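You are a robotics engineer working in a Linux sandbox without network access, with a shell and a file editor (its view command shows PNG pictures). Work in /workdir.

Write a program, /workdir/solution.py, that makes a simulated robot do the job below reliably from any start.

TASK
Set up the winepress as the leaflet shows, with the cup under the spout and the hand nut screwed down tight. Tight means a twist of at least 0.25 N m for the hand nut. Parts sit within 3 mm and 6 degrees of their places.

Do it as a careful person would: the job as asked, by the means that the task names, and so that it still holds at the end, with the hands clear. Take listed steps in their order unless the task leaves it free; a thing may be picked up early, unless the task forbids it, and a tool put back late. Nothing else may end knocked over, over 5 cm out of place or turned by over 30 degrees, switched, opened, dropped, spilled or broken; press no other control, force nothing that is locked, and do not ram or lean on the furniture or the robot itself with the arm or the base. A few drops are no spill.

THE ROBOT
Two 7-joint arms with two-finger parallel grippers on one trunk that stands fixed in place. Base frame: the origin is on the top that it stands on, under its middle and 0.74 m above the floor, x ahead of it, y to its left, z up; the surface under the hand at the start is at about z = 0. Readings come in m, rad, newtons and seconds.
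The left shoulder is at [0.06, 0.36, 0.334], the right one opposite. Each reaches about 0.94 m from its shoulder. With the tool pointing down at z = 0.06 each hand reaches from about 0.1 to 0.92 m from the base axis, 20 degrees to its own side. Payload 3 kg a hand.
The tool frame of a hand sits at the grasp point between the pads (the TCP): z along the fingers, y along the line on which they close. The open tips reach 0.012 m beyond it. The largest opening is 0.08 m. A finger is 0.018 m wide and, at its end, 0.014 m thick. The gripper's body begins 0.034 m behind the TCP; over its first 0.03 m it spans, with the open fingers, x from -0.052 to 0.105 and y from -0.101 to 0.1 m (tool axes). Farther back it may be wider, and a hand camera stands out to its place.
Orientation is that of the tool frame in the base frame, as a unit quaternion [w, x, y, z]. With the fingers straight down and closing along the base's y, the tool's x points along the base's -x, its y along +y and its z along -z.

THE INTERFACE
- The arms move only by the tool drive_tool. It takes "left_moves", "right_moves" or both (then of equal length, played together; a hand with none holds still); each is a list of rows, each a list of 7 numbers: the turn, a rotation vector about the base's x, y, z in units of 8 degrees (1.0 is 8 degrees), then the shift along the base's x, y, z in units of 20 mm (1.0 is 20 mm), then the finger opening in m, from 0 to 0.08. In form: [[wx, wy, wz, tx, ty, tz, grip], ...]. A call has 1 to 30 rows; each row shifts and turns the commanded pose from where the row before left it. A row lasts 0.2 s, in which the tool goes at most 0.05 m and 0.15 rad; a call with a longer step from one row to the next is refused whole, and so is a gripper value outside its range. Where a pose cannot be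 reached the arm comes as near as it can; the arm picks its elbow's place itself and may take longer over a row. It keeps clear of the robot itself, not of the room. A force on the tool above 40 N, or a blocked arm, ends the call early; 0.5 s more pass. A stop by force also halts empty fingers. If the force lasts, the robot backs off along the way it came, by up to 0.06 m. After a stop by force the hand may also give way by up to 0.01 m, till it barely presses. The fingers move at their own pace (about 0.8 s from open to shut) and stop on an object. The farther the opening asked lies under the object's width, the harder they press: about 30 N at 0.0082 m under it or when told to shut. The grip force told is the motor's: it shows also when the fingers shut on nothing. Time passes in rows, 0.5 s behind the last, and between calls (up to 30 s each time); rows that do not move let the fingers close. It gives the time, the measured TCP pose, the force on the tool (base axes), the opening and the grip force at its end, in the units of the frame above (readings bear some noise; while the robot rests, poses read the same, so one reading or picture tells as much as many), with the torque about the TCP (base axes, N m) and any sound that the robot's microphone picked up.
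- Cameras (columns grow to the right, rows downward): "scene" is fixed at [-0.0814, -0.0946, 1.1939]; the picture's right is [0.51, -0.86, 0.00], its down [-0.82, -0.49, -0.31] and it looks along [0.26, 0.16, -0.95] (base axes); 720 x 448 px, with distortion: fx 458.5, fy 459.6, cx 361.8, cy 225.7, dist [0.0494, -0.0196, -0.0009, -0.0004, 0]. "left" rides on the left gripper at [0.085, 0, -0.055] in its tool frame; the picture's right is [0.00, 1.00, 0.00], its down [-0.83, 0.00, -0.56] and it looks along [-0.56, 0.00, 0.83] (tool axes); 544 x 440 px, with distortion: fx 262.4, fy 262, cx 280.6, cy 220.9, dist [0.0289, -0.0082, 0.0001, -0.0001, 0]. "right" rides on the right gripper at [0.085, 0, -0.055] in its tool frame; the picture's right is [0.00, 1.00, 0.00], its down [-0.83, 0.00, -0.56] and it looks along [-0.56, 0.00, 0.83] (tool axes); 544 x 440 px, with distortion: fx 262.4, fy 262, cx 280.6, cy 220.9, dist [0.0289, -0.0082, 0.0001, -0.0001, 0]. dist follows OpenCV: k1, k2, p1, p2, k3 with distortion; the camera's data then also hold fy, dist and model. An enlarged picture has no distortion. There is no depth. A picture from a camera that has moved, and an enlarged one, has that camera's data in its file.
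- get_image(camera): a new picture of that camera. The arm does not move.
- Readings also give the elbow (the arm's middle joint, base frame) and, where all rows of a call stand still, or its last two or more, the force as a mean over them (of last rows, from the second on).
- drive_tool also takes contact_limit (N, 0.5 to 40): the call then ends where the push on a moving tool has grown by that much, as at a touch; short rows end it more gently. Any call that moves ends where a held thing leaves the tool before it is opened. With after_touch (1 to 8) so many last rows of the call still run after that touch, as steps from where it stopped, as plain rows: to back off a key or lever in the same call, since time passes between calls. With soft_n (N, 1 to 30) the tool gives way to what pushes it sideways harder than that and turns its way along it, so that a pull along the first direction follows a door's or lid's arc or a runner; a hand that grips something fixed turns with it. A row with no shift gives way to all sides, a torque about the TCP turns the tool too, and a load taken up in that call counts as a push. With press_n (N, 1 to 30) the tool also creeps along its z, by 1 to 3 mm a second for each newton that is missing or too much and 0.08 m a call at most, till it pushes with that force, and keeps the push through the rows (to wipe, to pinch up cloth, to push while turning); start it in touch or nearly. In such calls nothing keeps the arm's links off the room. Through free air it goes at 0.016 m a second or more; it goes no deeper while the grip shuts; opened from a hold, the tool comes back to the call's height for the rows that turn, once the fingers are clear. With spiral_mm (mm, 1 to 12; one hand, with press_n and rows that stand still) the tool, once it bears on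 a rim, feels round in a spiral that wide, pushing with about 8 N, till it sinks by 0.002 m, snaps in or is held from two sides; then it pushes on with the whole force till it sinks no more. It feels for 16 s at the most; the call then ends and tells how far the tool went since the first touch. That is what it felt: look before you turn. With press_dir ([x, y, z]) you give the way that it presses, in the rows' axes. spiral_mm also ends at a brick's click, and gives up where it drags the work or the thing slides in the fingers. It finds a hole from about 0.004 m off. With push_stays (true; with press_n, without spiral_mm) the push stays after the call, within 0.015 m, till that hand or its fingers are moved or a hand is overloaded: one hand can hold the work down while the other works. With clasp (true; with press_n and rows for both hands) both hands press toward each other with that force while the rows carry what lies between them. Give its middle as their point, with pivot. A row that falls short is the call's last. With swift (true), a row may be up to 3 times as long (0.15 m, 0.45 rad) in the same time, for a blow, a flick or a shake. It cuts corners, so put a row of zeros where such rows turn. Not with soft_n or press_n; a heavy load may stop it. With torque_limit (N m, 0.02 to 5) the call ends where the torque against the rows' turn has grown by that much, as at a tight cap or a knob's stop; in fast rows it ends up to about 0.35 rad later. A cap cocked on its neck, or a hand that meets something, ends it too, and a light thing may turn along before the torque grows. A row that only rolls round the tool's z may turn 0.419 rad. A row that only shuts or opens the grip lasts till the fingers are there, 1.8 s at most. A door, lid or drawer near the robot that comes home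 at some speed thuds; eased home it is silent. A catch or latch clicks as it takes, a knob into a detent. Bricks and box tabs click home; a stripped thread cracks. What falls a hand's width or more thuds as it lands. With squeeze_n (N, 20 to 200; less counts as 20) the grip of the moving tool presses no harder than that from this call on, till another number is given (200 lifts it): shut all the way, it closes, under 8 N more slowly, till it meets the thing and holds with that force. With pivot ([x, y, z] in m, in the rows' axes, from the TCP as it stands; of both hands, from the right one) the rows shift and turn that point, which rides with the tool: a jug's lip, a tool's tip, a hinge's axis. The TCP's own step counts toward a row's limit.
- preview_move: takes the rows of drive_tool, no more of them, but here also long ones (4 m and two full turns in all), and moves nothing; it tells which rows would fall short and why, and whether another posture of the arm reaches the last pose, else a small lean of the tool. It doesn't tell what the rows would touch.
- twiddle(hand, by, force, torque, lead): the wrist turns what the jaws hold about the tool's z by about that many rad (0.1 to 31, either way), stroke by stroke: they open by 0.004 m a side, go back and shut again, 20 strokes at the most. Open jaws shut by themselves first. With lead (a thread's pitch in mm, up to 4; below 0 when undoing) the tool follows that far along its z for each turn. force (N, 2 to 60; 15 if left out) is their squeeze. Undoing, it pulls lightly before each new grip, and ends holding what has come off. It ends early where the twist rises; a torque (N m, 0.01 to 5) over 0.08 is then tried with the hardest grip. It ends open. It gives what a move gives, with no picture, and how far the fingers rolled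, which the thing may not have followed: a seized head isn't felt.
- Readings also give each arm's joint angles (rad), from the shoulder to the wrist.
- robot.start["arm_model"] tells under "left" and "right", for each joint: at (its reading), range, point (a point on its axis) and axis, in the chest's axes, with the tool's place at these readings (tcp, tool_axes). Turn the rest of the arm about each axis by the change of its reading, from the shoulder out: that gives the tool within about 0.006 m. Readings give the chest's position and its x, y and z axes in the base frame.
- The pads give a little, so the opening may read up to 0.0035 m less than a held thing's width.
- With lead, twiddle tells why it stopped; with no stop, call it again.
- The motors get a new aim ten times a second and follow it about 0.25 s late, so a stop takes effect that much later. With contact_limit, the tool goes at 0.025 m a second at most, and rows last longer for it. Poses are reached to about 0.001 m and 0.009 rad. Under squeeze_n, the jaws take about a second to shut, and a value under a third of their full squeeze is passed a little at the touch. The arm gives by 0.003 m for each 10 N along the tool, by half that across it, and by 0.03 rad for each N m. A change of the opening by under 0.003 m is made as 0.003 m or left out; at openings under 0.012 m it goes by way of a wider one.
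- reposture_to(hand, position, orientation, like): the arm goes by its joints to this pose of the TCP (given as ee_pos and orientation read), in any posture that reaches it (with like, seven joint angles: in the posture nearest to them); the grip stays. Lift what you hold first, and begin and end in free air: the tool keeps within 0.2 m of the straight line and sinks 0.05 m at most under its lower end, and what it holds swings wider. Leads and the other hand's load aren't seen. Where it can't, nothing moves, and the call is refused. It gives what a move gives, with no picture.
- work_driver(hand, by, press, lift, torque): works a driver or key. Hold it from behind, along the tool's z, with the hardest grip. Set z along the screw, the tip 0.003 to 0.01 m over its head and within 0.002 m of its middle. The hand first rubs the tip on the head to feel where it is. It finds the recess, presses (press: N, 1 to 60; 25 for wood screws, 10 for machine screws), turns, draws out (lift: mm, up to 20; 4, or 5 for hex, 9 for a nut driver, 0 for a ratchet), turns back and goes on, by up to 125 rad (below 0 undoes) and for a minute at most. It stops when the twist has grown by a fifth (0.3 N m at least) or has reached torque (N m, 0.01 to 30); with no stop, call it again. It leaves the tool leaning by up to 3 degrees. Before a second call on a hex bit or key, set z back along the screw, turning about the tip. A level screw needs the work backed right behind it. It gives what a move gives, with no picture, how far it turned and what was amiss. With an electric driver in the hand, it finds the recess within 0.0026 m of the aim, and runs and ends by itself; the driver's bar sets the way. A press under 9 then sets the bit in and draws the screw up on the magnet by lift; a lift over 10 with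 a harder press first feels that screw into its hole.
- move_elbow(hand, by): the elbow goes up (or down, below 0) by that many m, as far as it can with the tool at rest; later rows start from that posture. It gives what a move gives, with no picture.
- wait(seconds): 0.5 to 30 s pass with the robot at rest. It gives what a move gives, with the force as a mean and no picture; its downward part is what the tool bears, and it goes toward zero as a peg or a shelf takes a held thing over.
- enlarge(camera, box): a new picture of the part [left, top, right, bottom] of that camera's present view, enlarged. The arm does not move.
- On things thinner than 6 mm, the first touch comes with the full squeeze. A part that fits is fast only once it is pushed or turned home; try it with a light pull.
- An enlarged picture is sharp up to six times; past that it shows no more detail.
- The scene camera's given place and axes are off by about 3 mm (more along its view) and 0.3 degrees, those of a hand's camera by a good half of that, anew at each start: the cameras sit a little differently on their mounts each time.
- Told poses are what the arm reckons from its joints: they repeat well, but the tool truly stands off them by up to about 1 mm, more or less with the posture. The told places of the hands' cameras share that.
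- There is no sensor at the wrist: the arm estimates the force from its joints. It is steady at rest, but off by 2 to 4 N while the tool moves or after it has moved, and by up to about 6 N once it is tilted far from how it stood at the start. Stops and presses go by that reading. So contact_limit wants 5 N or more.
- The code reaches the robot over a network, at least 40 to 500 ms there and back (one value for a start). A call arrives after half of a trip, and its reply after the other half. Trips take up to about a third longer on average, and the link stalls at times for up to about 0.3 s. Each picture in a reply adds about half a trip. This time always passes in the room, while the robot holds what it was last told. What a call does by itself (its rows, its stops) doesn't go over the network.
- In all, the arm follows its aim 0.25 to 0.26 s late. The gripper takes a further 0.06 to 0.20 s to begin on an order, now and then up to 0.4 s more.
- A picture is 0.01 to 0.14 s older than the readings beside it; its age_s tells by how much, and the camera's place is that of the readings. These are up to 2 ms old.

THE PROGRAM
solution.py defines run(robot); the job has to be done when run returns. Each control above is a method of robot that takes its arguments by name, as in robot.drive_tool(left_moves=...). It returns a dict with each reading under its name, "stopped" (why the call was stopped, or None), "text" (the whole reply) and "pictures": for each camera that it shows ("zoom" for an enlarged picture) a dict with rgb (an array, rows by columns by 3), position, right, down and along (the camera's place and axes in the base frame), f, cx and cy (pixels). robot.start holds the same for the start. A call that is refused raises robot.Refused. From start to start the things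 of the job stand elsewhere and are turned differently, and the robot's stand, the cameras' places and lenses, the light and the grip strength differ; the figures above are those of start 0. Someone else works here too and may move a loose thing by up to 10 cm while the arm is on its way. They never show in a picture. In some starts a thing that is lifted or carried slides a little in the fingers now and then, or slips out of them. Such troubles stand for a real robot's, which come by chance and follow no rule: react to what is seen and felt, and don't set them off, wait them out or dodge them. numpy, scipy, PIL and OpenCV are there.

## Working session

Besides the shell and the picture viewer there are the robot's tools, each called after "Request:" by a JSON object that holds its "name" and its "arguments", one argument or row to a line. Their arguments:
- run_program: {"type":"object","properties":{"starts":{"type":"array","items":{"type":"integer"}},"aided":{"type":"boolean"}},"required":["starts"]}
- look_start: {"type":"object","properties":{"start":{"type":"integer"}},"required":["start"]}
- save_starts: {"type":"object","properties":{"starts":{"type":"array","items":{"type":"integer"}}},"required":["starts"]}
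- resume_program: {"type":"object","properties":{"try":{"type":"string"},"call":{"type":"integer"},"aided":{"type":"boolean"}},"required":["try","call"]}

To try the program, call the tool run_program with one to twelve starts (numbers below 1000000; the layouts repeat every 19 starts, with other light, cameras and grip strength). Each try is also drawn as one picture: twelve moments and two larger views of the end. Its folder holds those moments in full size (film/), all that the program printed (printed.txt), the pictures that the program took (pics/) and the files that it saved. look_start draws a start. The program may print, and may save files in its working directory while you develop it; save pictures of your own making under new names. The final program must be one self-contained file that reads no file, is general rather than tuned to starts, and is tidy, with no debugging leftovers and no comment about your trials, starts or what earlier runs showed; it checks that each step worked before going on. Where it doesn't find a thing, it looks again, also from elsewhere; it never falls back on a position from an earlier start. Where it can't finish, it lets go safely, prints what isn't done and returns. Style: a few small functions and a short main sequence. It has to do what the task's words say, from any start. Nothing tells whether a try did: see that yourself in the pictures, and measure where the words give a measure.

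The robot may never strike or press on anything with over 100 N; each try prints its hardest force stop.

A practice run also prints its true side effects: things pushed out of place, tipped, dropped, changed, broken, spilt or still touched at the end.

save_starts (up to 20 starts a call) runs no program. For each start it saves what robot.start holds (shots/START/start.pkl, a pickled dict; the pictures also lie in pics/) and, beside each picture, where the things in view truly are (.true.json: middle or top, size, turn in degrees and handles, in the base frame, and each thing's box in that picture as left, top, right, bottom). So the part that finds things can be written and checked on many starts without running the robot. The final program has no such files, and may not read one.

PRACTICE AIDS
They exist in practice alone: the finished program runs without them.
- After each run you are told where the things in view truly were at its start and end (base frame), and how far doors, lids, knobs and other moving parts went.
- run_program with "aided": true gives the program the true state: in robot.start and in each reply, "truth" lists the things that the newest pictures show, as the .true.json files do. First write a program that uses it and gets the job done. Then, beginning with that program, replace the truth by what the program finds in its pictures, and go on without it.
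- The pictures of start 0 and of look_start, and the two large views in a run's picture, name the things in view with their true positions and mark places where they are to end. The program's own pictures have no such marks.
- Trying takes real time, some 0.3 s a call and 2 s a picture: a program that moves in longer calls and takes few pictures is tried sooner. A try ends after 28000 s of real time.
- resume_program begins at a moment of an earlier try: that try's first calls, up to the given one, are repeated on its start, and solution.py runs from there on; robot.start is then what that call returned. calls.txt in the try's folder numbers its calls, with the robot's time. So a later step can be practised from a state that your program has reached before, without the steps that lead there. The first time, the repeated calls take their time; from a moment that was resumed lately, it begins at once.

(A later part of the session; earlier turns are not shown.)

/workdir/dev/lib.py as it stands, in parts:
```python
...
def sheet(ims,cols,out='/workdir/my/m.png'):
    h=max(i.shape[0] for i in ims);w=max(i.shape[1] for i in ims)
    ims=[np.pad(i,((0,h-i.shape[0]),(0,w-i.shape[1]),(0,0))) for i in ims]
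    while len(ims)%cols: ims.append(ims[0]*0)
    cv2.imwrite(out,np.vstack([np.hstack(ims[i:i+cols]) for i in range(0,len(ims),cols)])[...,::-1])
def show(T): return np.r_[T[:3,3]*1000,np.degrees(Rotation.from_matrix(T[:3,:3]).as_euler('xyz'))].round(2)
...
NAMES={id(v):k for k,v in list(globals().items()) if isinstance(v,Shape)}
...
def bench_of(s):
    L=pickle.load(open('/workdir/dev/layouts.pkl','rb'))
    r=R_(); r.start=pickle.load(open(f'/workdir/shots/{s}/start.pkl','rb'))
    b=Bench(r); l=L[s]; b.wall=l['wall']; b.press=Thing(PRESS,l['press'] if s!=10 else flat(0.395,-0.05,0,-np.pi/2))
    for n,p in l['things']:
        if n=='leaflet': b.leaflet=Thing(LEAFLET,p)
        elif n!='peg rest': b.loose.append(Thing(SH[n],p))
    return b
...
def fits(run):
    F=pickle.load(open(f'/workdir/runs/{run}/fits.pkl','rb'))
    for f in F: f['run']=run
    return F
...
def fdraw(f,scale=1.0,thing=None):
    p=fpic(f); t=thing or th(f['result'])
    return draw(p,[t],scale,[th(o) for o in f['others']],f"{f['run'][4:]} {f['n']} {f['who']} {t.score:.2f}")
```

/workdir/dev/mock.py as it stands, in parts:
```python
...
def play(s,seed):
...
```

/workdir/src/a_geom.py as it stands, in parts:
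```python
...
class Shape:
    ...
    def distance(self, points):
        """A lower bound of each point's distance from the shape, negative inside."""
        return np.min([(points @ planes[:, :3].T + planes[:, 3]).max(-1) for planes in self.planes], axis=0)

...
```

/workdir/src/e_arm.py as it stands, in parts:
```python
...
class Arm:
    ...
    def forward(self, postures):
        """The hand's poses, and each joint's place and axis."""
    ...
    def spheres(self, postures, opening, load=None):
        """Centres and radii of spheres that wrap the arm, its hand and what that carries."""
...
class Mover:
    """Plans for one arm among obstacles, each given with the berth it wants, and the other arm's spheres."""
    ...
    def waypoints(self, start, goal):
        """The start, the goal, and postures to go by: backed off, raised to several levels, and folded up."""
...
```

View /workdir/runs/017_start12/film.png

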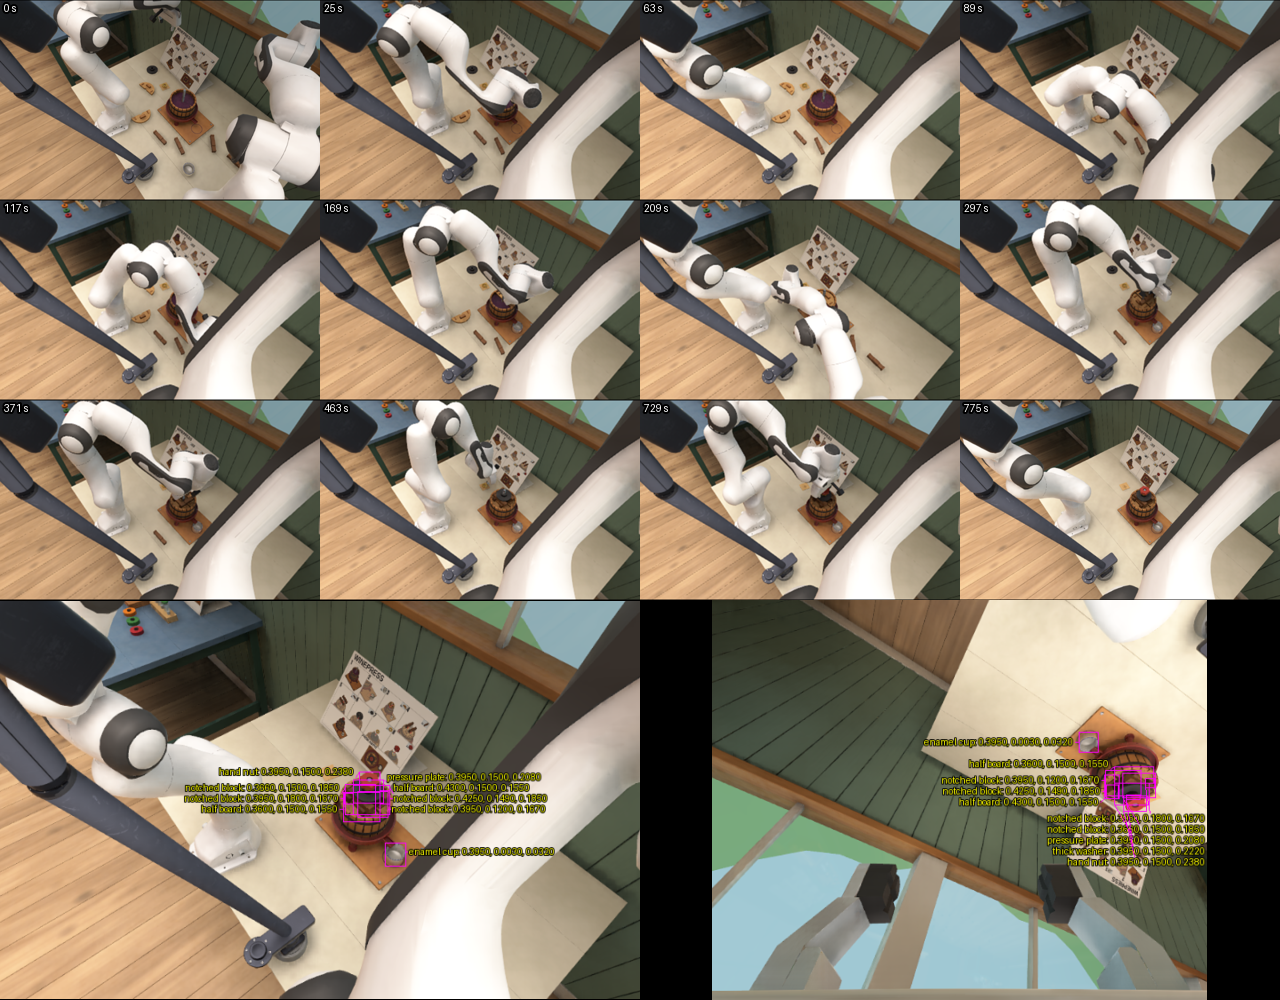

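```bash
cd /workdir; cat /tmp/mock100.txt | cut -c1-250; cat dev/l.sh; ls runs/017_start3; for s in 3 8; do echo == $s; grep -n -B8 -A3 "mm short" runs/017_start$s/log.txt | cut -c1-230 | head -16; done; grep -h twiddle runs/017_start*/log.txt | cut -c1-20,140-420
```

```text
0 100 ok  downs 10 calls 234 t41 
1 100 ok  downs 8 calls 193 t27 
2 100 ok  downs 9 calls 209 t36 
3 100 ok  downs 9 calls 214 t34 
4 100 ok  downs 9 calls 210 t36 
5 100 ok  downs 9 calls 209 t34 
6 100 ok  downs 9 calls 210 t32 
7 100 ok  downs 8 calls 203 t25 
8 100 ok  downs 9 calls 209 t33 
9 100 ok  downs 8 calls 197 t26 
10 100 FAIL upper blocks: too many tries [[276.0, -125.0, 90.0, 0.0, -88.0]] {'upper blocks: the part is out of reach': 20} downs 6 calls 146 t103 
11 100 FAIL lower blocks: too many tries [[227.0, -58.0, 90.0, 0.0, 55.0], [281.0, -476.0, 90.0, 0.0, 48.0], [318.0, -383.0, 90.0, 0.0, 1.0], [171.0, -193.0, 90.0, 0.0, 123.0]] {'lower blocks: no free route for the left arm': 24} downs 0 calls 1 t40 
12 100 FAIL lower blocks: too many tries [[146.0, 72.0, 90.0, 0.0, 68.0], [229.0, -29.0, 90.0, 0.0, -106.0], [402.0, -294.0, 90.0, 0.0, 103.0], [423.0, -129.0, 90.0, 0.0, -111.0]] {'lower blocks: no free route for the right arm': 24} downs 0 calls 1 
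13 100 ok  downs 9 calls 217 t31 
14 100 ok  downs 10 calls 224 t38 
15 100 ok  downs 11 calls 231 t40 
16 100 ok  downs 9 calls 217 t28 
17 100 ok  downs 8 calls 193 t23 
18 100 ok  downs 9 calls 222 t32 
#!/bin/sh
# usage: l.sh 013_1 from to
r=${1%_*}; s=${1#*_}
grep -v -e reposture -e sightings /workdir/runs/${r}_start$s/log.txt | awk -v a=${2:-0} -v b=${3:-99999} '$1>=a && $1<=b' | sed -e 's/  */ /g' -e 's/\[ /[/g' -e 's/drive_tool //' -e 's/ q \[[^]]*\]//' -e 's/stopped in row .* hand): the force on the tool changed.*/touch/' -e 's/look_at_//' | cut -d' ' -f1,2,4- | sed 's/^ //' | cut -c1-${4:-170}
calls.txt
film
film.png
fits.pkl
log.txt
pics
printed.txt
solution.py
== 3
133-  86  131.9     . l drive_tool [0. 0. 0.] g38 [ 395.1 -235.7   99.9  179.4  -35.6   90.2] w38.1 F [0.9 1.4 1.6] q [ 1.15  1.22 -0.01  0.7  -0.25  1.79 -0.41] 
134-  87  134.3     . l reposture_to  [567.1  80.7 330.1 179.2 -33.1 117.4] w38.1 F [1.4 1.6 2.3] q [ 0.55  0.43  0.07  1.45 -0.3   1.77 -0.46] 
135-  88  135.9     . l reposture_to  [543.3 248.4 194.8 177.4 -32.4 130.4] w38.1 F [1.4 0.  1.8] q [ 0.23  0.29  0.12  2.02 -0.35  1.33 -0.35] 
136-  89  137.6     . l reposture_to  [402.5 371.8  87.8 179.9 -29.8 142.1] w38.1 F [0.8 2.3 0.5] q [-0.05  0.15  0.12  2.6  -0.39  0.87 -0.26] 
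137-  91  138.7     fit pick HALF_BOARD 0.87 [343.  375.2  -2.7  -0.   -0.  -38.1] moved [-0.2 -0.5  0.1] truth-est [-2.3  0.7  2.7] yaw -38.0 tilt 0
138-  92  140.8     . l drive_tool [-11.    8.1 -22. ] g38 [392.7 378.8  67.2 180.  -29.9 142. ] w38.1 F [0.9 0.4 1.2] q [-0.05  0.2   0.09  2.62 -0.44  0.81 -0.23] 
139-  93  143.7     . l drive_tool [-17.6  13.8 -39.8] g38 [377.  391.9  29.9 180.  -29.9 142. ] w38.1 F [2.4 2.2 1.3] q [-0.06  0.3   0.05  2.65 -0.53  0.69 -0.18] STOP stopped in row 6 (left hand): the force on the tool changed 
140-  94  145.0     . l drive_tool [-1.9  0.7 -2.5] g38 [375.8 391.5  30.3 179.9 -30.2 141.6] w38.1 F [1.7 1.8 2. ] q [-0.06  0.3   0.05  2.65 -0.54  0.7  -0.18] STOP stopped in row 3 (left hand): the force on the tool changed by 
141:  94  145.0     ! pick the left hand stopped 3 mm short
142:  94  145.0    ! fetch the left hand stopped 3 mm short
143-  94  145.0   > recover
144-  95  147.5    . l drive_tool [ 16.9 -12.7  36.9] g38 [393.3 379.5  66.9 179.9 -30.1 142.1] w38.1 F [0.2 1.9 1.6] q [-0.05  0.2   0.09  2.62 -0.44  0.81 -0.24] 
145-  96  149.4    . l drive_tool [10.5 -8.9 21.5] g38 [ 403.   370.6   88.3 -180.   -30.1  142.1] w38.1 F [1.1 1.9 1.2] q [-0.04  0.16  0.11  2.6  -0.39  0.88 -0.26] 
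== 8
89-  55   83.2   > fetch cup under the spout
90-  55   83.2    > pick left 1.91
91-  56   89.6     . r reposture_to  [ 194.3 -402.1  796.3 -167.8   11.7 -150.2] w80.0 F [-0.1 -0.4 -1.4] q [-0.31 -0.8   0.    1.45  0.01  2.2  -0.81] 
92-  57   92.0     . l reposture_to  [635.4 245.6 606.6 161.6 -16.7 107.9] w80.0 F [ 1.   0.7 -1.9] q [ 0.28  0.09  0.07  1.32 -0.43  1.64 -1.  ] 
93-  58   95.0     . l reposture_to  [ 553.5 -238.3  129.4  179.9  -44.9   25.3] w80.0 F [ 0.6 -0.4 -1.8] q [ 1.07  0.98 -0.07  1.19 -0.85  1.08 -1.21] 
94-  59   96.8     . l reposture_to  [ 597.3 -218.3   80.   179.9  -44.9   25.3] w80.0 F [ 0.5 -0.6 -0.6] q [ 1.01  1.1  -0.08  1.09 -0.86  1.01 -1.22] 
95-  61   97.8     fit pick CUP 1.00 [ 641.5 -196.9   -0.3    0.     0.  -140.6] moved [-0.4  0.7 -0.2] truth-est [1.5 0.9 0.9] yaw 51.0 tilt 0
96-  62  100.5     . l drive_tool [ 18.4  -0.2 -19.2] g80 [ 610.5 -218.2   62.7  179.8  -45.1   38. ] w80.0 F [ 1.1 -0.1 -0.5] q [ 0.99  1.5  -0.04  0.41 -0.76  1.37 -1.29] 
97:  62  100.5     ! pick the left hand stopped 4 mm short
98:  62  100.5    ! fetch the left hand stopped 4 mm short
99-  62  100.5   > recover
100-  63  102.6    . l drive_tool [-14.7  -1.   17.8] g80 [ 595.5 -218.5   80.4 -180.   -45.    25.7] w80.0 F [ 2.3 -0.4 -1. ] q [ 1.03  1.1  -0.12  1.09 -0.82  1.   -1.23] 
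101-  64  103.7   . l reposture_to  [ 552.5 -238.6  128.5 -179.7  -45.    25.5] w80.0 F [ 0.  -0.8 -0.3] q [ 1.09  0.98 -0.1   1.18 -0.82  1.08 -1.21] 
 375  668.2   . l tw9]  fingers rolled: 18.151 strokes: 7
 376  732.3   . l tw ]  fingers rolled: 15.708 strokes: 6
 377  768.9   . l twP the twist at the wrist rose to the torque asked for fingers rolled: 4.084 strokes: 4 stopped: the twist at the wrist rose to the torque asked for
 376  660.1   . l tw4]  fingers rolled: 18.675 strokes: 7
 377  728.5   . l twngers rolled: 15.708 strokes: 6
 378  766.3   . l tw ] STOP the twist at the wrist rose to the torque asked for fingers rolled: 3.648 strokes: 4 stopped: the twist at the wrist rose to the torque asked for
 410  784.5   . l tw fingers rolled: 19.024 strokes: 7
 411  851.2   . l tw4]  fingers rolled: 15.708 strokes: 6
 412  887.4   . l twP the twist at the wrist rose to the torque asked for fingers rolled: 3.194 strokes: 4 stopped: the twist at the wrist rose to the torque asked for
 377  661.5   . r twngers rolled: 18.326 strokes: 7
 378  727.8   . r tw4]  fingers rolled: 15.708 strokes: 6
 379  765.4   . r twP the twist at the wrist rose to the torque asked for fingers rolled: 3.648 strokes: 4 stopped: the twist at the wrist rose to the torque asked for
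 372  655.3   . l tw7]  fingers rolled: 18.151 strokes: 7
 373  722.6   . l tw8]  fingers rolled: 15.708 strokes: 6
 374  761.0   . l twP the twist at the wrist rose to the torque asked for fingers rolled: 4.084 strokes: 4 stopped: the twist at the wrist rose to the torque asked for
 359  677.1   . l twngers rolled: 18.151 strokes: 7
 360  742.0   . l tw9]  fingers rolled: 15.708 strokes: 6
 361  779.4   . l twP the twist at the wrist rose to the torque asked for fingers rolled: 4.084 strokes: 4 stopped: the twist at the wrist rose to the torque asked for
```

```bash
cd /workdir; grep -n "fit pick HALF\|fit scan HALF\|press \[" runs/017_start3/log.txt | cut -c1-220; echo; grep -B3 -A1 REFUSED runs/017_start12/log.txt | cut -c1-200 | head -60; grep -A6 "check_cup" runs/017_start*/log.txt | grep "fit" | cut -c1-220
```

```text
3:   4    5.4  wall [828.   0.   0.   0.   0.   0.] press [393.5 -54.6  -0.   -0.   -0.  -89.7] 0.86 leaflet [671.8 244.    0.   -0.   -0.  -84.7] 0.75
34:  34   51.9  press [395.7 -50.5  -0.   -0.   -0.  -90. ] [-0.   0.8  0.2 -0.  -0.  -0.1] [ 1.1  1.4 -0.9 -0.   0.2  0.2]
41:  42   58.9   fit scan HALF_BOARD 0.80 [343.2 375.2  -0.1   0.   -0.  -38.1] moved [ 0.1  0.8 -0.1] truth-est [-2.5  0.7  0.1] yaw -38.0 tilt 0
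42:  42   58.9   fit scan HALF_BOARD 0.89 [343.2 375.7  -2.8  -0.   -0.  -38.1] moved [-0.   0.5 -2.7] truth-est [-2.5  0.2  2.8] yaw -38.0 tilt 0
54:  50   73.6   fit scan HALF_BOARD 0.89 [ 593.7  -63.8   -0.    -0.     0.  -148.6] moved [ 0.4  0.5 -0. ] truth-est [-0.7  0.2  0. ] yaw -149.0 tilt 0
137:  91  138.7     fit pick HALF_BOARD 0.87 [343.  375.2  -2.7  -0.   -0.  -38.1] moved [-0.2 -0.5  0.1] truth-est [-2.3  0.7  2.7] yaw -38.0 tilt 0
148: 100  152.8    fit scan HALF_BOARD 0.79 [343.1 375.7  -0.1   0.    0.  -38.2] moved [ 0.2  0.3 -0.1] truth-est [-2.5  0.2  0.1] yaw -38.0 tilt 0
149: 100  152.8    fit scan HALF_BOARD 0.94 [343.2 375.5  -3.6  -0.    0.  -38.1] moved [-0.  -0.1 -3.5] truth-est [-2.5  0.3  3.6] yaw -38.0 tilt 0
156: 106  168.4     fit pick HALF_BOARD 0.72 [341.5 376.4  -3.5  -0.   -0.  -37.9] moved [ 0.1 -0.9  0.1] truth-est [-0.7 -0.6  3.5] yaw -38.0 tilt 0
157: 106  168.4     fit pick HALF_BOARD 0.89 [341.1 376.8  -1.   -0.   -0.  -38.3] moved [-0.2  0.3  2.5] truth-est [-0.5 -0.9  1.1] yaw -38.0 tilt 0
195: 130  208.2      fit pick HALF_BOARD 0.91 [ 593.7  -63.8   -0.2   -0.     0.  -148.9] moved [-0.3 -0.1 -0.2] truth-est [-0.5  0.4  0.2] yaw -149.0 tilt 0
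218: 146  235.6     fit pick HALF_BOARD 0.92 [672.  -82.1  -0.2   0.   -0.  119.6] moved [ 0.3  1.  -0.2] truth-est [0.  0.1 0.2] yaw 120.0 tilt 0

 338  526.4    > pick right 1.78
 339  530.3     . l reposture_to  [195.7 401.8 795.6 167.9  11.5 150.1] w62.9 F [-0.4 -1.3 -1.8] q [-0.31 -0.8   0.    1.45  0.    2.2  -0.81] 
 340  532.9     . r reposture_to  [ 599.8  -77.5  609.9 -171.8   -2.3  -46.1] w17.4 F [0.9 0.7 0.1] q [ 0.48  0.18 -0.    1.15  0.    1.67 -1.86] 
 340  532.9     REFUSED reposture_to reposture_to was refused: it found no way there; nothing moved
 340  532.9     ! pick reposture_to was refused: it found no way there; nothing moved
--
 340  532.9   > recover
 340  532.9   > fetch hand nut
 340  532.9    > pick right 1.77
 340  532.9     REFUSED reposture_to reposture_to was refused: it found no way there; nothing moved
 340  532.9     ! pick reposture_to was refused: it found no way there; nothing moved
--
 340  532.9   > recover
 340  532.9   > fetch hand nut
 340  532.9    > pick right 1.77
 340  532.9     REFUSED reposture_to reposture_to was refused: it found no way there; nothing moved
 340  532.9     ! pick reposture_to was refused: it found no way there; nothing moved
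--
 340  532.9   > recover
 340  532.9   > fetch hand nut
 340  532.9    > pick right 1.77
 340  532.9     REFUSED reposture_to reposture_to was refused: it found no way there; nothing moved
 340  532.9     ! pick reposture_to was refused: it found no way there; nothing moved
--
 340  532.9   > recover
 340  532.9   > fetch hand nut
 340  532.9    > pick right 1.77
 340  532.9     REFUSED reposture_to reposture_to was refused: it found no way there; nothing moved
 340  532.9     ! pick reposture_to was refused: it found no way there; nothing moved
runs/017_start10/log.txt- 365  589.7    fit look_at_press PRESS 0.80 [395.2  48.4  -0.6  -0.1   0.  -90.2] moved [ 1.6 -1.1 -0.6] 
runs/017_start10/log.txt- 366  589.7    fit check_seat CUP 0.89 [396.1 -97.4  11.1   0.    0.2 -90.4] moved [-0.3 -0.3 -0.4] truth-est [-1.1  0.4  1.5] yaw 0.0 tilt 0
runs/017_start12/log.txt- 366  574.4    fit look_at_press PRESS 0.85 [395.6 149.6  -0.3  -0.    0.  -90.1] moved [-0.3 -0.  -0.3] 
runs/017_start12/log.txt- 367  574.4    fit check_seat CUP 0.87 [396.    4.5  11.3  -0.    0.1 -92. ] moved [ 0.8  0.4 -0.4] truth-est [-1.  -1.5  1.3] yaw -52.0 tilt 0
runs/017_start13/log.txt- 402  700.6    fit look_at_press PRESS 0.86 [343.8  48.4  -0.4  -0.   -0.1 -90. ] moved [-0.9 -0.8 -0.3] 
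runs/017_start3/log.txt- 367  576.5    fit look_at_press PRESS 0.82 [395.9 -51.1  -0.6   0.   -0.  -89.9] moved [ 0.2 -0.5 -0.5] 
runs/017_start8/log.txt- 362  569.2    fit look_at_press PRESS 0.81 [395.6  48.9  -0.2   0.   -0.1 -89.9] moved [ 0.2 -0.2 -0.1] 
runs/017_start8/log.txt- 363  569.2    fit check_seat CUP 0.90 [397.1 -96.7  11.7   0.1   0.5 -89.1] moved [-0.4 -0.1 -0.2] truth-est [-2.1 -0.2  0.9] yaw -111.0 tilt 0
runs/017_start9/log.txt- 349  593.0    fit look_at_press PRESS 0.82 [395.5  49.5  -0.1  -0.   -0.  -90.2] moved [-0.6 -0.1 -0.2] 
runs/017_start9/log.txt- 350  593.0    fit check_seat CUP 0.82 [395.8 -96.8  11.6   0.2   0.1 -91.6] moved [-0.1  0.1 -0.3] truth-est [-0.7 -1.2  1. ] yaw -126.0 tilt 0
```

```bash
cd /workdir; cat dev/t25.py; grep -n "reposture" runs/017_start12/calls.txt | sed -n '95,125p' | cut -c1-260
```

```text
exec(open('dev/lib.py').read())
def explain(m,q,floor):
    c,r=m.arm.spheres(q,m.opening,m.load)
    rooms=[((t.distance(c)-r-be),NAMES[id(t.shape)]) for t,be in m.obstacles]
    d,w=cKDTree(m.other_arm[0][0]).query(c,3); rooms.append(((d-m.other_arm[1][w]).min(-1)-r-0.015,'other')); rooms.append((5*(c[...,2]-r-floor),'floor'))
    ro,n=min(rooms,key=lambda x:x[0].min())
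    return f'{n}:{ro.min()*1000:.0f}@s{ro.min(0).argmin()}/t{ro.min(1).argmin()}'
if __name__=='__main__':
  for s,hi,q,w in ((3,1,[1.74,-1.22,-1.46,2.8,-1.17,0.73,-3.43],0.018),(8,0,[1.36,1.18,-0.74,1.36,-0.13,0.42,-1.8],0.056),(13,0,[1.75,1.13,-0.95,1.61,-0.26,0.36,1.56],0.037)):
    b=bench_of(s); h=b.hands[hi]; m=b.mover(h,w); q=np.array(q)
    N=m.waypoints(q,PARKED)
    print(s,h.arm.limits)
    for i,n in enumerate(N):
        print(i,n.round(2),show(h.arm.forward(n[None])[0][0])[:3],explain(m,n[None],b.floor),explain(m,np.linspace(q,n,33),b.floor),explain(m,np.linspace(n,PARKED,33),b.floor))
```

```bash
cd /workdir; grep -A22 "^ 340  532.9    > pick right 1.77" runs/017_start12/log.txt | tail -24 | cut -c1-200; grep -h "fit scan NUT" runs/017_start12/log.txt | cut -c1-200; grep -h -c REFUSED runs/01[4-7]_start*/log.txt | tr '\n' ' '; grep -h REFUSED runs/01[3-7]_start*/log.txt | cut -c12-200 | sort | uniq -c; tail -45 runs/017_start12/calls.txt | head -20 | cut -c1-250
```

```text
 340  532.9   > fetch hand nut
 340  532.9    > pick right 1.77
 341  538.7     . r reposture_to  [ 514.7  236.7  458.   162.4    6.8 -137.3] w17.4 F [-0.2  0.5  2. ] q [ 0.91  0.63 -0.12  0.9   0.37  1.48  0.04] 
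 342  541.8     . r reposture_to  [303.6 375.3  84.7 179.9 -22.  119.9] w17.4 F [0.8 1.4 0.9] q [ 1.41  0.95 -0.26  1.35  0.78  0.73  1.77] 
 343  543.2     . r drive_tool [0. 0. 0.] g74 [ 303.7  375.3   84.5 -179.9  -22.   119.9] w74.4 F [0.8 1.3 0.8] q [ 1.41  0.95 -0.26  1.35  0.78  0.74  1.77] 
 345  544.2     fit pick NUT 0.98 [289.5 400.9   0.3   0.   -0.  -60.1] moved [-0.5 -0.9  0.3] truth-est [ 0.5 -0.9 -0.3] yaw 0.0 tilt 0
 346  546.4     . r drive_tool [ -5.1   8.8 -23.5] g74 [ 299.8  385.1   61.8 -180.   -21.9  120. ] w74.4 F [0.8 2.5 0.3] q [ 1.4   1.02 -0.25  1.28  0.78  0.72  1.78] 
 347  549.1     . r drive_tool [ -9.4  14.2 -42. ] g74 [ 289.5  399.4   19.7 -179.8  -21.9  119.9] w74.4 F [1.1 0.9 0.6] q [ 1.4   1.14 -0.23  1.16  0.77  0.7   1.81] 
 348  550.8     . r drive_tool [0. 0. 0.] g0 [ 289.5  399.3   19.7 -179.7  -21.9  120. ] w50.2 F [1.  1.2 0.9] q [ 1.4   1.14 -0.23  1.16  0.77  0.71  1.81] 
 349  554.2     . r drive_tool [ 0.9 -0.  60.1] g0 [290.3 399.3  79.4 179.7 -22.1 120.1] w50.2 F [ 0.   2.2 -2.7] q [ 1.44  1.02 -0.28  1.24  0.78  0.76  1.82] 
 350  554.2      fit look_at_load NUT 0.96 [  -5.6   18.6    0.3  -89.8    0.  -157.9] moved [-0.  -0.2  0.3] 
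 350  554.2      fit look_at_load NUT 0.97 [  -5.6   18.6    0.3  -89.8    0.  -157.9] moved [-3.2  2.2  2.3] 
 350  554.2      fit look_at_load NUT 0.96 [  -5.6   18.6    0.3  -89.8   -0.  -157.9] moved [-2.4  2.2 -1.7] 
 350  554.2     load [  -5.6   -0.3   18.6 -179.8   22.1  180. ] truth-est [-0.1 -0.4  0.1] yaw 0.0 tilt 1
 350  554.2   > place hand nut right 1.98
 351  556.5    . r reposture_to  [349.9 301.2 260.7 178.8 -19.1 166.8] w50.2 F [-0.4  2.6 -2.7] q [ 1.18  0.67 -0.14  1.29  0.43  1.29  1.15] 
 352  558.3    . r reposture_to  [ 396.9  150.8  307.3 -179.5  -22.3 -150.2] w50.2 F [ 1.4  0.6 -3.3] q [ 0.97  0.45 -0.04  1.47  0.16  1.59  0.38] 
 354  559.4     fit look_at_load NUT 0.95 [  -5.6   18.5    0.2  -89.7    0.  -157.9] moved [ 0. -0. -0.] 
 354  559.4     fit look_at_load NUT 0.95 [  -5.6   18.5    0.2  -89.6    0.  -157.9] moved [-3.2  2.4  2. ] 
 354  559.4     fit look_at_load NUT 0.95 [  -5.6   18.5    0.3  -89.7    0.  -157.9] moved [-3.2  2.4 -2. ] 
 354  559.4    load [  -5.6   -0.2   18.5 -179.7   22.1  180. ] truth-est [-0.6 -0.2 -0.4] yaw 90.0 tilt 0
 355  561.9    . r drive_tool [  0.3  -0.6 -35.4] g0 [ 397.3  150.4  272.2 -179.5  -22.2 -150.3] w50.2 F [ 2.1  1.6 -1.3] q [ 0.96  0.47 -0.03  1.52  0.16  1.51  0.37] 
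 356  561.9     fit look_at_load NUT 0.96 [  -5.5   18.5    0.2  -89.6    0.1 -158. ] moved [ 0.1 -0.   0. ] 
 356  561.9     fit look_at_load NUT 0.96 [  -5.5   18.5    0.2  -89.6    0.1 -158. ] moved [-3.1  2.4  2. ] 
  44   66.2   fit scan NUT 0.95 [141.4 497.1  -0.   -0.   -0.    8.5] moved [ 0.5 -0.9 -0. ] truth-est [-2.3  0.9  0. ] yaw 68.0 tilt 0
0 0 0 0 3 0 0 0 2 0 1 0 2 0 0 0 0 0 0 5 0 0 0 0       2      REFUSED drive_tool the block slipped out of the right hand
      1      REFUSED drive_tool the half board slipped out of the left hand
      1      REFUSED drive_tool the half board slipped out of the right hand
      1      REFUSED drive_tool the pressure plate slipped out of the left hand
      8      REFUSED reposture_to reposture_to was refused: it found no way there; nothing moved
339 530.3 s reposture_to
340 532.9 s reposture_to
341 538.7 s reposture_to
342 541.8 s reposture_to
343 543.2 s drive_tool
344 544.2 s wait
345 544.3 s enlarge
346 546.4 s drive_tool
347 549.1 s drive_tool
348 550.8 s drive_tool
349 554.2 s drive_tool
350 554.2 s enlarge
351 556.5 s reposture_to
352 558.3 s reposture_to
353 559.4 s wait
354 559.5 s enlarge
355 561.9 s drive_tool
356 562.0 s enlarge
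357 562.2 s enlarge
358 563.9 s drive_tool
```

```bash
cd /workdir; export OMP_NUM_THREADS=1; python - <<'E'
exec(open('dev/lib.py').read())
F=[f for f in fits('017_start3') if f['n'] in (42,91,100,106)and f['result'][0]=='HALF_BOARD']
sheet([fdraw(f,1.0) for f in F][:6],3)
for f in F: print(f['n'],show(f['pose']))
E
```

```text
42 [360.98 279.99 500.32 179.67   0.29  70.07]
42 [360.98 279.99 500.32 179.67   0.29  70.07]
91 [367.95 398.56 178.28 175.64   0.01  52.06]
100 [364.64 401.97 500.22 179.69  -0.18  89.87]
100 [364.64 401.97 500.22 179.69  -0.18  89.87]
106 [368.49 399.86 179.73 175.66  -0.29  51.86]
106 [368.49 399.86 179.73 175.66  -0.29  51.86]
```

View /workdir/my/m.png

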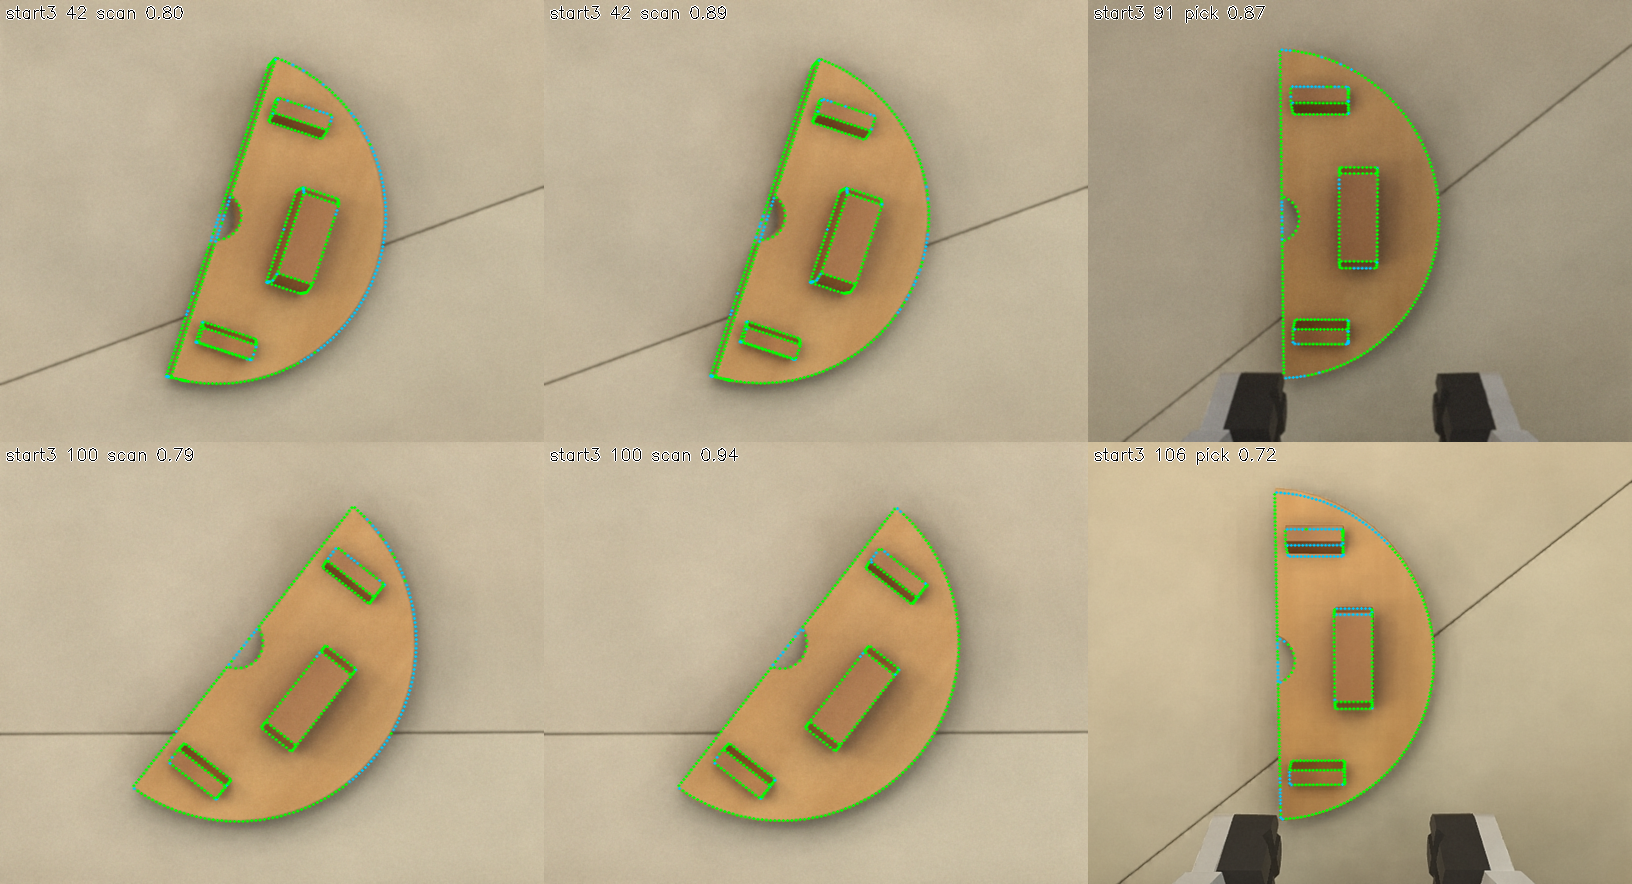

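```bash
cd /workdir; export OMP_NUM_THREADS=1 OPENBLAS_NUM_THREADS=1; sed -i 's/flat(0.395,-0.05,0,-np.pi\/2)/flat(0.395,0.05,0,-np.pi\/2)/' dev/lib.py; cat > dev/t30.py <<'E'
import sys; A=sys.argv[1:]; sys.argv=sys.argv[:1]
exec(open('/workdir/dev/mock.py').read())
def explain(m,q,floor):
    c,r=m.arm.spheres(q,m.opening,m.load)
    rooms=[((t.distance(c)-r-be),NAMES[id(t.shape)]) for t,be in m.obstacles]
    d,w=cKDTree(m.other_arm[0][0]).query(c,3); rooms.append(((d-m.other_arm[1][w]).min(-1)-r-0.015,'other')); rooms.append((5*(c[...,2]-r-floor),'floor'))
    ro,n=min(rooms,key=lambda x:x[0].min())
    return f'{n}:{ro.min()*1000:.0f}@s{ro.min(0).argmin()}/t{ro.min(1).argmin()}'
_route=Mover.route
class Done(BaseException): pass
def route(self,a,b,floor):
    r=_route(self,a,b,floor)
    if r is None:
        N=self.waypoints(a,b)
        for i,n in enumerate(N):
            print(i,n.round(2),show(self.arm.forward(n[None])[0][0]).round(),explain(self,n[None],floor),explain(self,np.linspace(a,n,33),floor),explain(self,np.linspace(n,b,33),floor),file=sys.stderr)
        raise Done
    return r
Mover.route=route
for s in eval(A[0]):
    try: play(s,int(A[1]))
    except Done: print()
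E
python dev/t30.py "[11,12]" 100 2>&1 | cut -c1-170
```

```text
0 [-0.3  -0.8   0.    1.45 -0.    2.2  -0.8 ] [195. 402. 796. 168.  12. 150.] ARM_BASE:99@s34/t0 ARM_BASE:99@s34/t0 PRESS_BULK:-3@s27/t28
1 [ 1.31  0.6   0.12  1.98 -0.6   1.27 -0.35] [ 214. -100.   66.  180.  -45.   55.] ARM_BASE:8@s35/t0 PRESS_BULK:-3@s27/t28 ARM_BASE:8@s35/t0
2 [-0.3  -0.53 -0.    0.9   0.    2.47 -0.8 ] [176. 396. 863. 168.  12. 150.] ARM_BASE:147@s34/t0 ARM_BASE:97@s34/t1 PRESS_BULK:2@s26/t29
3 [ 1.35  0.58  0.16  1.84 -0.54  1.43 -0.39] [ 186. -141.  116.  180.  -45.   55.] ARM_BASE:-41@s35/t0 ARM_BASE:-41@s35/t32 ARM_BASE:-41@s35/t0
4 [ 0.53  0.01  0.09  1.42 -0.31  1.94 -0.58] [501. 130. 577. 171. -19. 117.] ARM_BASE:190@s34/t0 ARM_BASE:99@s34/t0 ARM_BASE:-7@s35/t31
5 [-0.3  -0.73 -0.    1.32  0.    2.26 -0.8 ] [195. 402. 816. 168.  12. 150.] ARM_BASE:110@s34/t0 ARM_BASE:97@s34/t4 PRESS_BULK:-3@s27/t28
6 [ 1.69  0.6   0.06  0.22 -1.26  2.79 -1.51] [154. -44. 718. 178. -43.  58.] other:14@s35/t0 other:14@s35/t32 ARM_BASE:-56@s44/t23
7 [ 0.66  0.31  0.01  0.52 -0.45  2.5  -0.78] [454. 156. 727. 172. -18. 117.] ARM_BASE:152@s38/t0 ARM_BASE:99@s34/t0 ARM_BASE:-13@s44/t27
8 [-0.3  -0.65 -0.    1.18  0.    2.32 -0.8 ] [195. 402. 836. 168.  12. 150.] ARM_BASE:126@s34/t0 ARM_BASE:97@s34/t2 PRESS_BULK:-2@s27/t28
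9 [ 1.3   0.48  0.14  2.   -0.57  1.35 -0.4 ] [ 214. -100.  120.  180.  -45.   55.] ARM_BASE:-34@s35/t0 ARM_BASE:-34@s35/t32 ARM_BASE:-34@s35/t0
10 [ 0.51 -0.07  0.07  1.58 -0.31  1.84 -0.6 ] [500. 156. 552. 171. -19. 117.] ARM_BASE:189@s34/t0 ARM_BASE:99@s34/t0 ARM_BASE:-7@s35/t31
11 [-0.3  -0.48 -0.    0.87  0.    2.46 -0.8 ] [195. 402. 866. 168.  12. 150.] ARM_BASE:155@s34/t0 ARM_BASE:97@s34/t1 PRESS_BULK:0@s27/t28
12 [ 1.3   0.34  0.16  2.   -0.54  1.48 -0.48] [ 214. -100.  200.  180.  -45.   55.] ARM_BASE:-34@s35/t0 ARM_BASE:-34@s35/t32 ARM_BASE:-34@s35/t0
13 [ 0.51 -0.04  0.07  1.46 -0.32  1.92 -0.63] [500. 156. 582. 171. -19. 117.] ARM_BASE:190@s34/t0 ARM_BASE:99@s34/t0 ARM_BASE:-8@s35/t31
14 [-0.3  -0.14 -0.    0.25  0.    2.74 -0.8 ] [195. 402. 876. 168.  12. 150.] ARM_BASE:187@s34/t0 ARM_BASE:99@s34/t0 PRESS_BULK:4@s27/t28
15 [ 1.3   0.17  0.17  1.88 -0.51  1.73 -0.61] [ 214. -100.  330.  180.  -45.   55.] ARM_BASE:9@s22/t0 ARM_BASE:9@s22/t32 ARM_BASE:-31@s35/t27
16 [ 0.51  0.    0.08  1.33 -0.33  2.01 -0.65] [500. 156. 612. 171. -19. 117.] ARM_BASE:190@s34/t0 ARM_BASE:99@s34/t0 ARM_BASE:-8@s35/t31
17 [-0.3  -0.14 -0.    0.25 -0.    2.74 -0.8 ] [196. 402. 877. 168.  12. 150.] ARM_BASE:187@s34/t0 ARM_BASE:99@s34/t0 PRESS_BULK:4@s27/t28
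18 [ 1.31  0.12  0.18  1.66 -0.53  1.98 -0.74] [ 214. -100.  450.  180.  -45.   55.] other:28@s44/t0 other:28@s44/t32 ARM_BASE:-30@s35/t28
19 [ 0.52  0.12  0.09  1.03 -0.37  2.19 -0.7 ] [500. 156. 662. 171. -19. 117.] ARM_BASE:179@s38/t0 ARM_BASE:99@s34/t0 ARM_BASE:-9@s35/t31
20 [-0.3  -0.8   0.    1.45  0.    2.2  -0.8 ] [195. 402. 796. 168.  12. 150.] ARM_BASE:99@s34/t0 ARM_BASE:99@s34/t24 PRESS_BULK:-3@s27/t28
21 [ 1.31 -0.8   0.    1.45  0.    2.2  -0.35] [ 97. 223. 796. 174.  16.  84.] ARM_BASE:99@s34/t0 ARM_BASE:94@s34/t5 ARM_BASE:-22@s35/t30
22 [ 0.5  -0.8   0.    1.45  0.    2.2  -0.58] [184. 292. 796. 171.  14. 117.] ARM_BASE:94@s34/t0 ARM_BASE:94@s34/t10 ARM_BASE:-13@s35/t31
23 [-0.3  -0.8   0.    1.45  0.    2.2  -0.8 ] [195. 402. 796. 168.  12. 150.] ARM_BASE:99@s34/t0 ARM_BASE:99@s34/t24 PRESS_BULK:-3@s27/t28
24 [ 0.  -0.3  0.   2.3  0.   1.2 -0.8] [ 505.  360.  364. -178.   -2.  134.] ARM_BASE:176@s34/t0 ARM_BASE:98@s34/t1 PRESS_BULK:-30@s27/t26
0 [-0.3  -0.8  -0.    1.45  0.    2.2  -0.8 ] [ 195. -402.  796. -168.   12. -150.] ARM_BASE:99@s34/t0 ARM_BASE:99@s34/t0 PRESS_BULK:-38@s22/t27
1 [ 0.55  0.94  0.86  1.78 -0.48  1.55  0.49] [ 173.  106.   66. -180.  -45. -112.] ARM_BASE:3@s44/t0 PRESS_BULK:-38@s22/t27 ARM_BASE:3@s44/t0
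2 [-0.3  -0.53  0.    0.9   0.    2.47 -0.8 ] [ 176. -396.  863. -168.   12. -150.] ARM_BASE:147@s34/t0 ARM_BASE:97@s34/t1 PRESS_BULK:-32@s22/t27
3 [ 0.63  0.96  0.86  1.56 -0.45  1.72  0.45] [ 192.  152.  116. -180.  -45. -112.] PRESS_BULK:-7@s1/t0 PRESS_BULK:-23@s1/t29 PRESS_BULK:-8@s1/t6
4 [ 0.19  0.24  0.46  1.25 -0.3   2.1  -0.13] [ 525. -123.  526. -171.  -25. -142.] ARM_BASE:160@s36/t0 ARM_BASE:99@s34/t0 PRESS_BULK:-38@s22/t23
5 [-0.3  -0.73  0.    1.32 -0.    2.26 -0.8 ] [ 195. -402.  816. -168.   12. -150.] ARM_BASE:110@s34/t0 ARM_BASE:97@s34/t4 PRESS_BULK:-37@s22/t27
6 [0.87 0.68 1.08 0.54 0.09 2.91 0.98] [ 140.   56.  633. -176.  -50. -116.] other:60@s35/t0 other:60@s35/t32 ARM_BASE:-11@s16/t16
7 [ 0.41  0.45  0.23  0.42 -0.3   2.72 -0.21] [ 461. -178.  675. -177.  -25. -146.] ARM_BASE:121@s36/t0 ARM_BASE:99@s34/t0 PRESS_BULK:-31@s9/t24
8 [-0.3  -0.65  0.    1.18 -0.    2.32 -0.8 ] [ 195. -402.  836. -168.   12. -150.] ARM_BASE:126@s34/t0 ARM_BASE:97@s34/t2 PRESS_BULK:-36@s22/t27
9 [ 0.51  0.85  0.92  1.8  -0.42  1.62  0.48] [ 173.  106.  120.  180.  -45. -112.] ARM_BASE:2@s44/t0 PRESS_BULK:-9@s25/t29 ARM_BASE:2@s44/t0
10 [ 0.13  0.09  0.43  1.49 -0.25  1.98 -0.17] [ 508. -150.  503. -171.  -25. -142.] ARM_BASE:181@s36/t0 ARM_BASE:99@s34/t0 PRESS_BULK:-37@s22/t23
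11 [-0.3  -0.48  0.    0.87 -0.    2.46 -0.8 ] [ 195. -402.  866. -168.   12. -150.] ARM_BASE:154@s34/t0 ARM_BASE:96@s34/t1 PRESS_BULK:-34@s22/t27
12 [ 0.45  0.73  1.01  1.78 -0.33  1.74  0.46] [ 173.  106.  200. -180.  -45. -112.] ARM_BASE:0@s44/t0 ARM_BASE:0@s44/t32 ARM_BASE:0@s44/t0
13 [ 0.15  0.13  0.44  1.37 -0.27  2.07 -0.18] [ 508. -150.  533. -171.  -25. -142.] ARM_BASE:177@s36/t0 ARM_BASE:99@s34/t0 PRESS_BULK:-35@s22/t23
14 [-0.3  -0.14  0.    0.25  0.    2.74 -0.8 ] [ 195. -402.  876. -168.   12. -150.] ARM_BASE:187@s34/t0 ARM_BASE:99@s34/t0 PRESS_BULK:-39@s22/t28
15 [ 0.4   0.57  1.11  1.64 -0.21  1.99  0.44] [ 173.  106.  330. -180.  -45. -112.] ARM_BASE:10@s24/t0 ARM_BASE:10@s24/t32 PRESS_BULK:-2@s1/t25
16 [ 0.16  0.17  0.45  1.24 -0.3   2.17 -0.19] [ 508. -150.  563. -171.  -25. -142.] ARM_BASE:171@s36/t0 ARM_BASE:99@s34/t0 PRESS_BULK:-31@s25/t26
17 [-0.3  -0.14  0.    0.25  0.    2.74 -0.8 ] [ 195. -402.  876. -168.   12. -150.] ARM_BASE:187@s34/t0 ARM_BASE:99@s34/t0 PRESS_BULK:-39@s22/t28
18 [ 0.45  0.54  1.15  1.36 -0.16  2.27  0.48] [ 173.  106.  450. -180.  -45. -112.] ARM_BASE:65@s18/t0 ARM_BASE:65@s18/t32 PRESS_BULK:-5@s1/t28
19 [ 0.23  0.3   0.47  0.91 -0.39  2.37 -0.21] [ 508. -150.  613. -171.  -25. -142.] ARM_BASE:148@s36/t0 ARM_BASE:99@s34/t0 PRESS_BULK:-33@s25/t26
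20 [-0.3  -0.8   0.    1.45  0.    2.2  -0.8 ] [ 195. -402.  796. -168.   12. -150.] ARM_BASE:99@s34/t0 ARM_BASE:99@s34/t0 PRESS_BULK:-38@s22/t27
21 [ 0.55 -0.8   0.    1.45  0.    2.2   0.49] [ 180. -286.  796.  172.   15. -177.] ARM_BASE:94@s34/t0 ARM_BASE:94@s34/t10 PRESS_BULK:-20@s1/t30
22 [ 0.13 -0.8   0.    1.45  0.    2.2  -0.16] [ 200. -342.  796. -177.   16. -163.] ARM_BASE:97@s34/t0 ARM_BASE:94@s34/t19 PRESS_BULK:-27@s18/t28
23 [-0.3  -0.8   0.    1.45  0.    2.2  -0.8 ] [ 195. -402.  796. -168.   12. -150.] ARM_BASE:99@s34/t0 ARM_BASE:99@s34/t0 PRESS_BULK:-38@s22/t27
24 [ 0.  -0.3  0.   2.3  0.   1.2 -0.8] [ 505. -360.  364.  178.   -2. -134.] ARM_BASE:176@s34/t0 ARM_BASE:98@s34/t1 PRESS_BULK:-45@s23/t24
```

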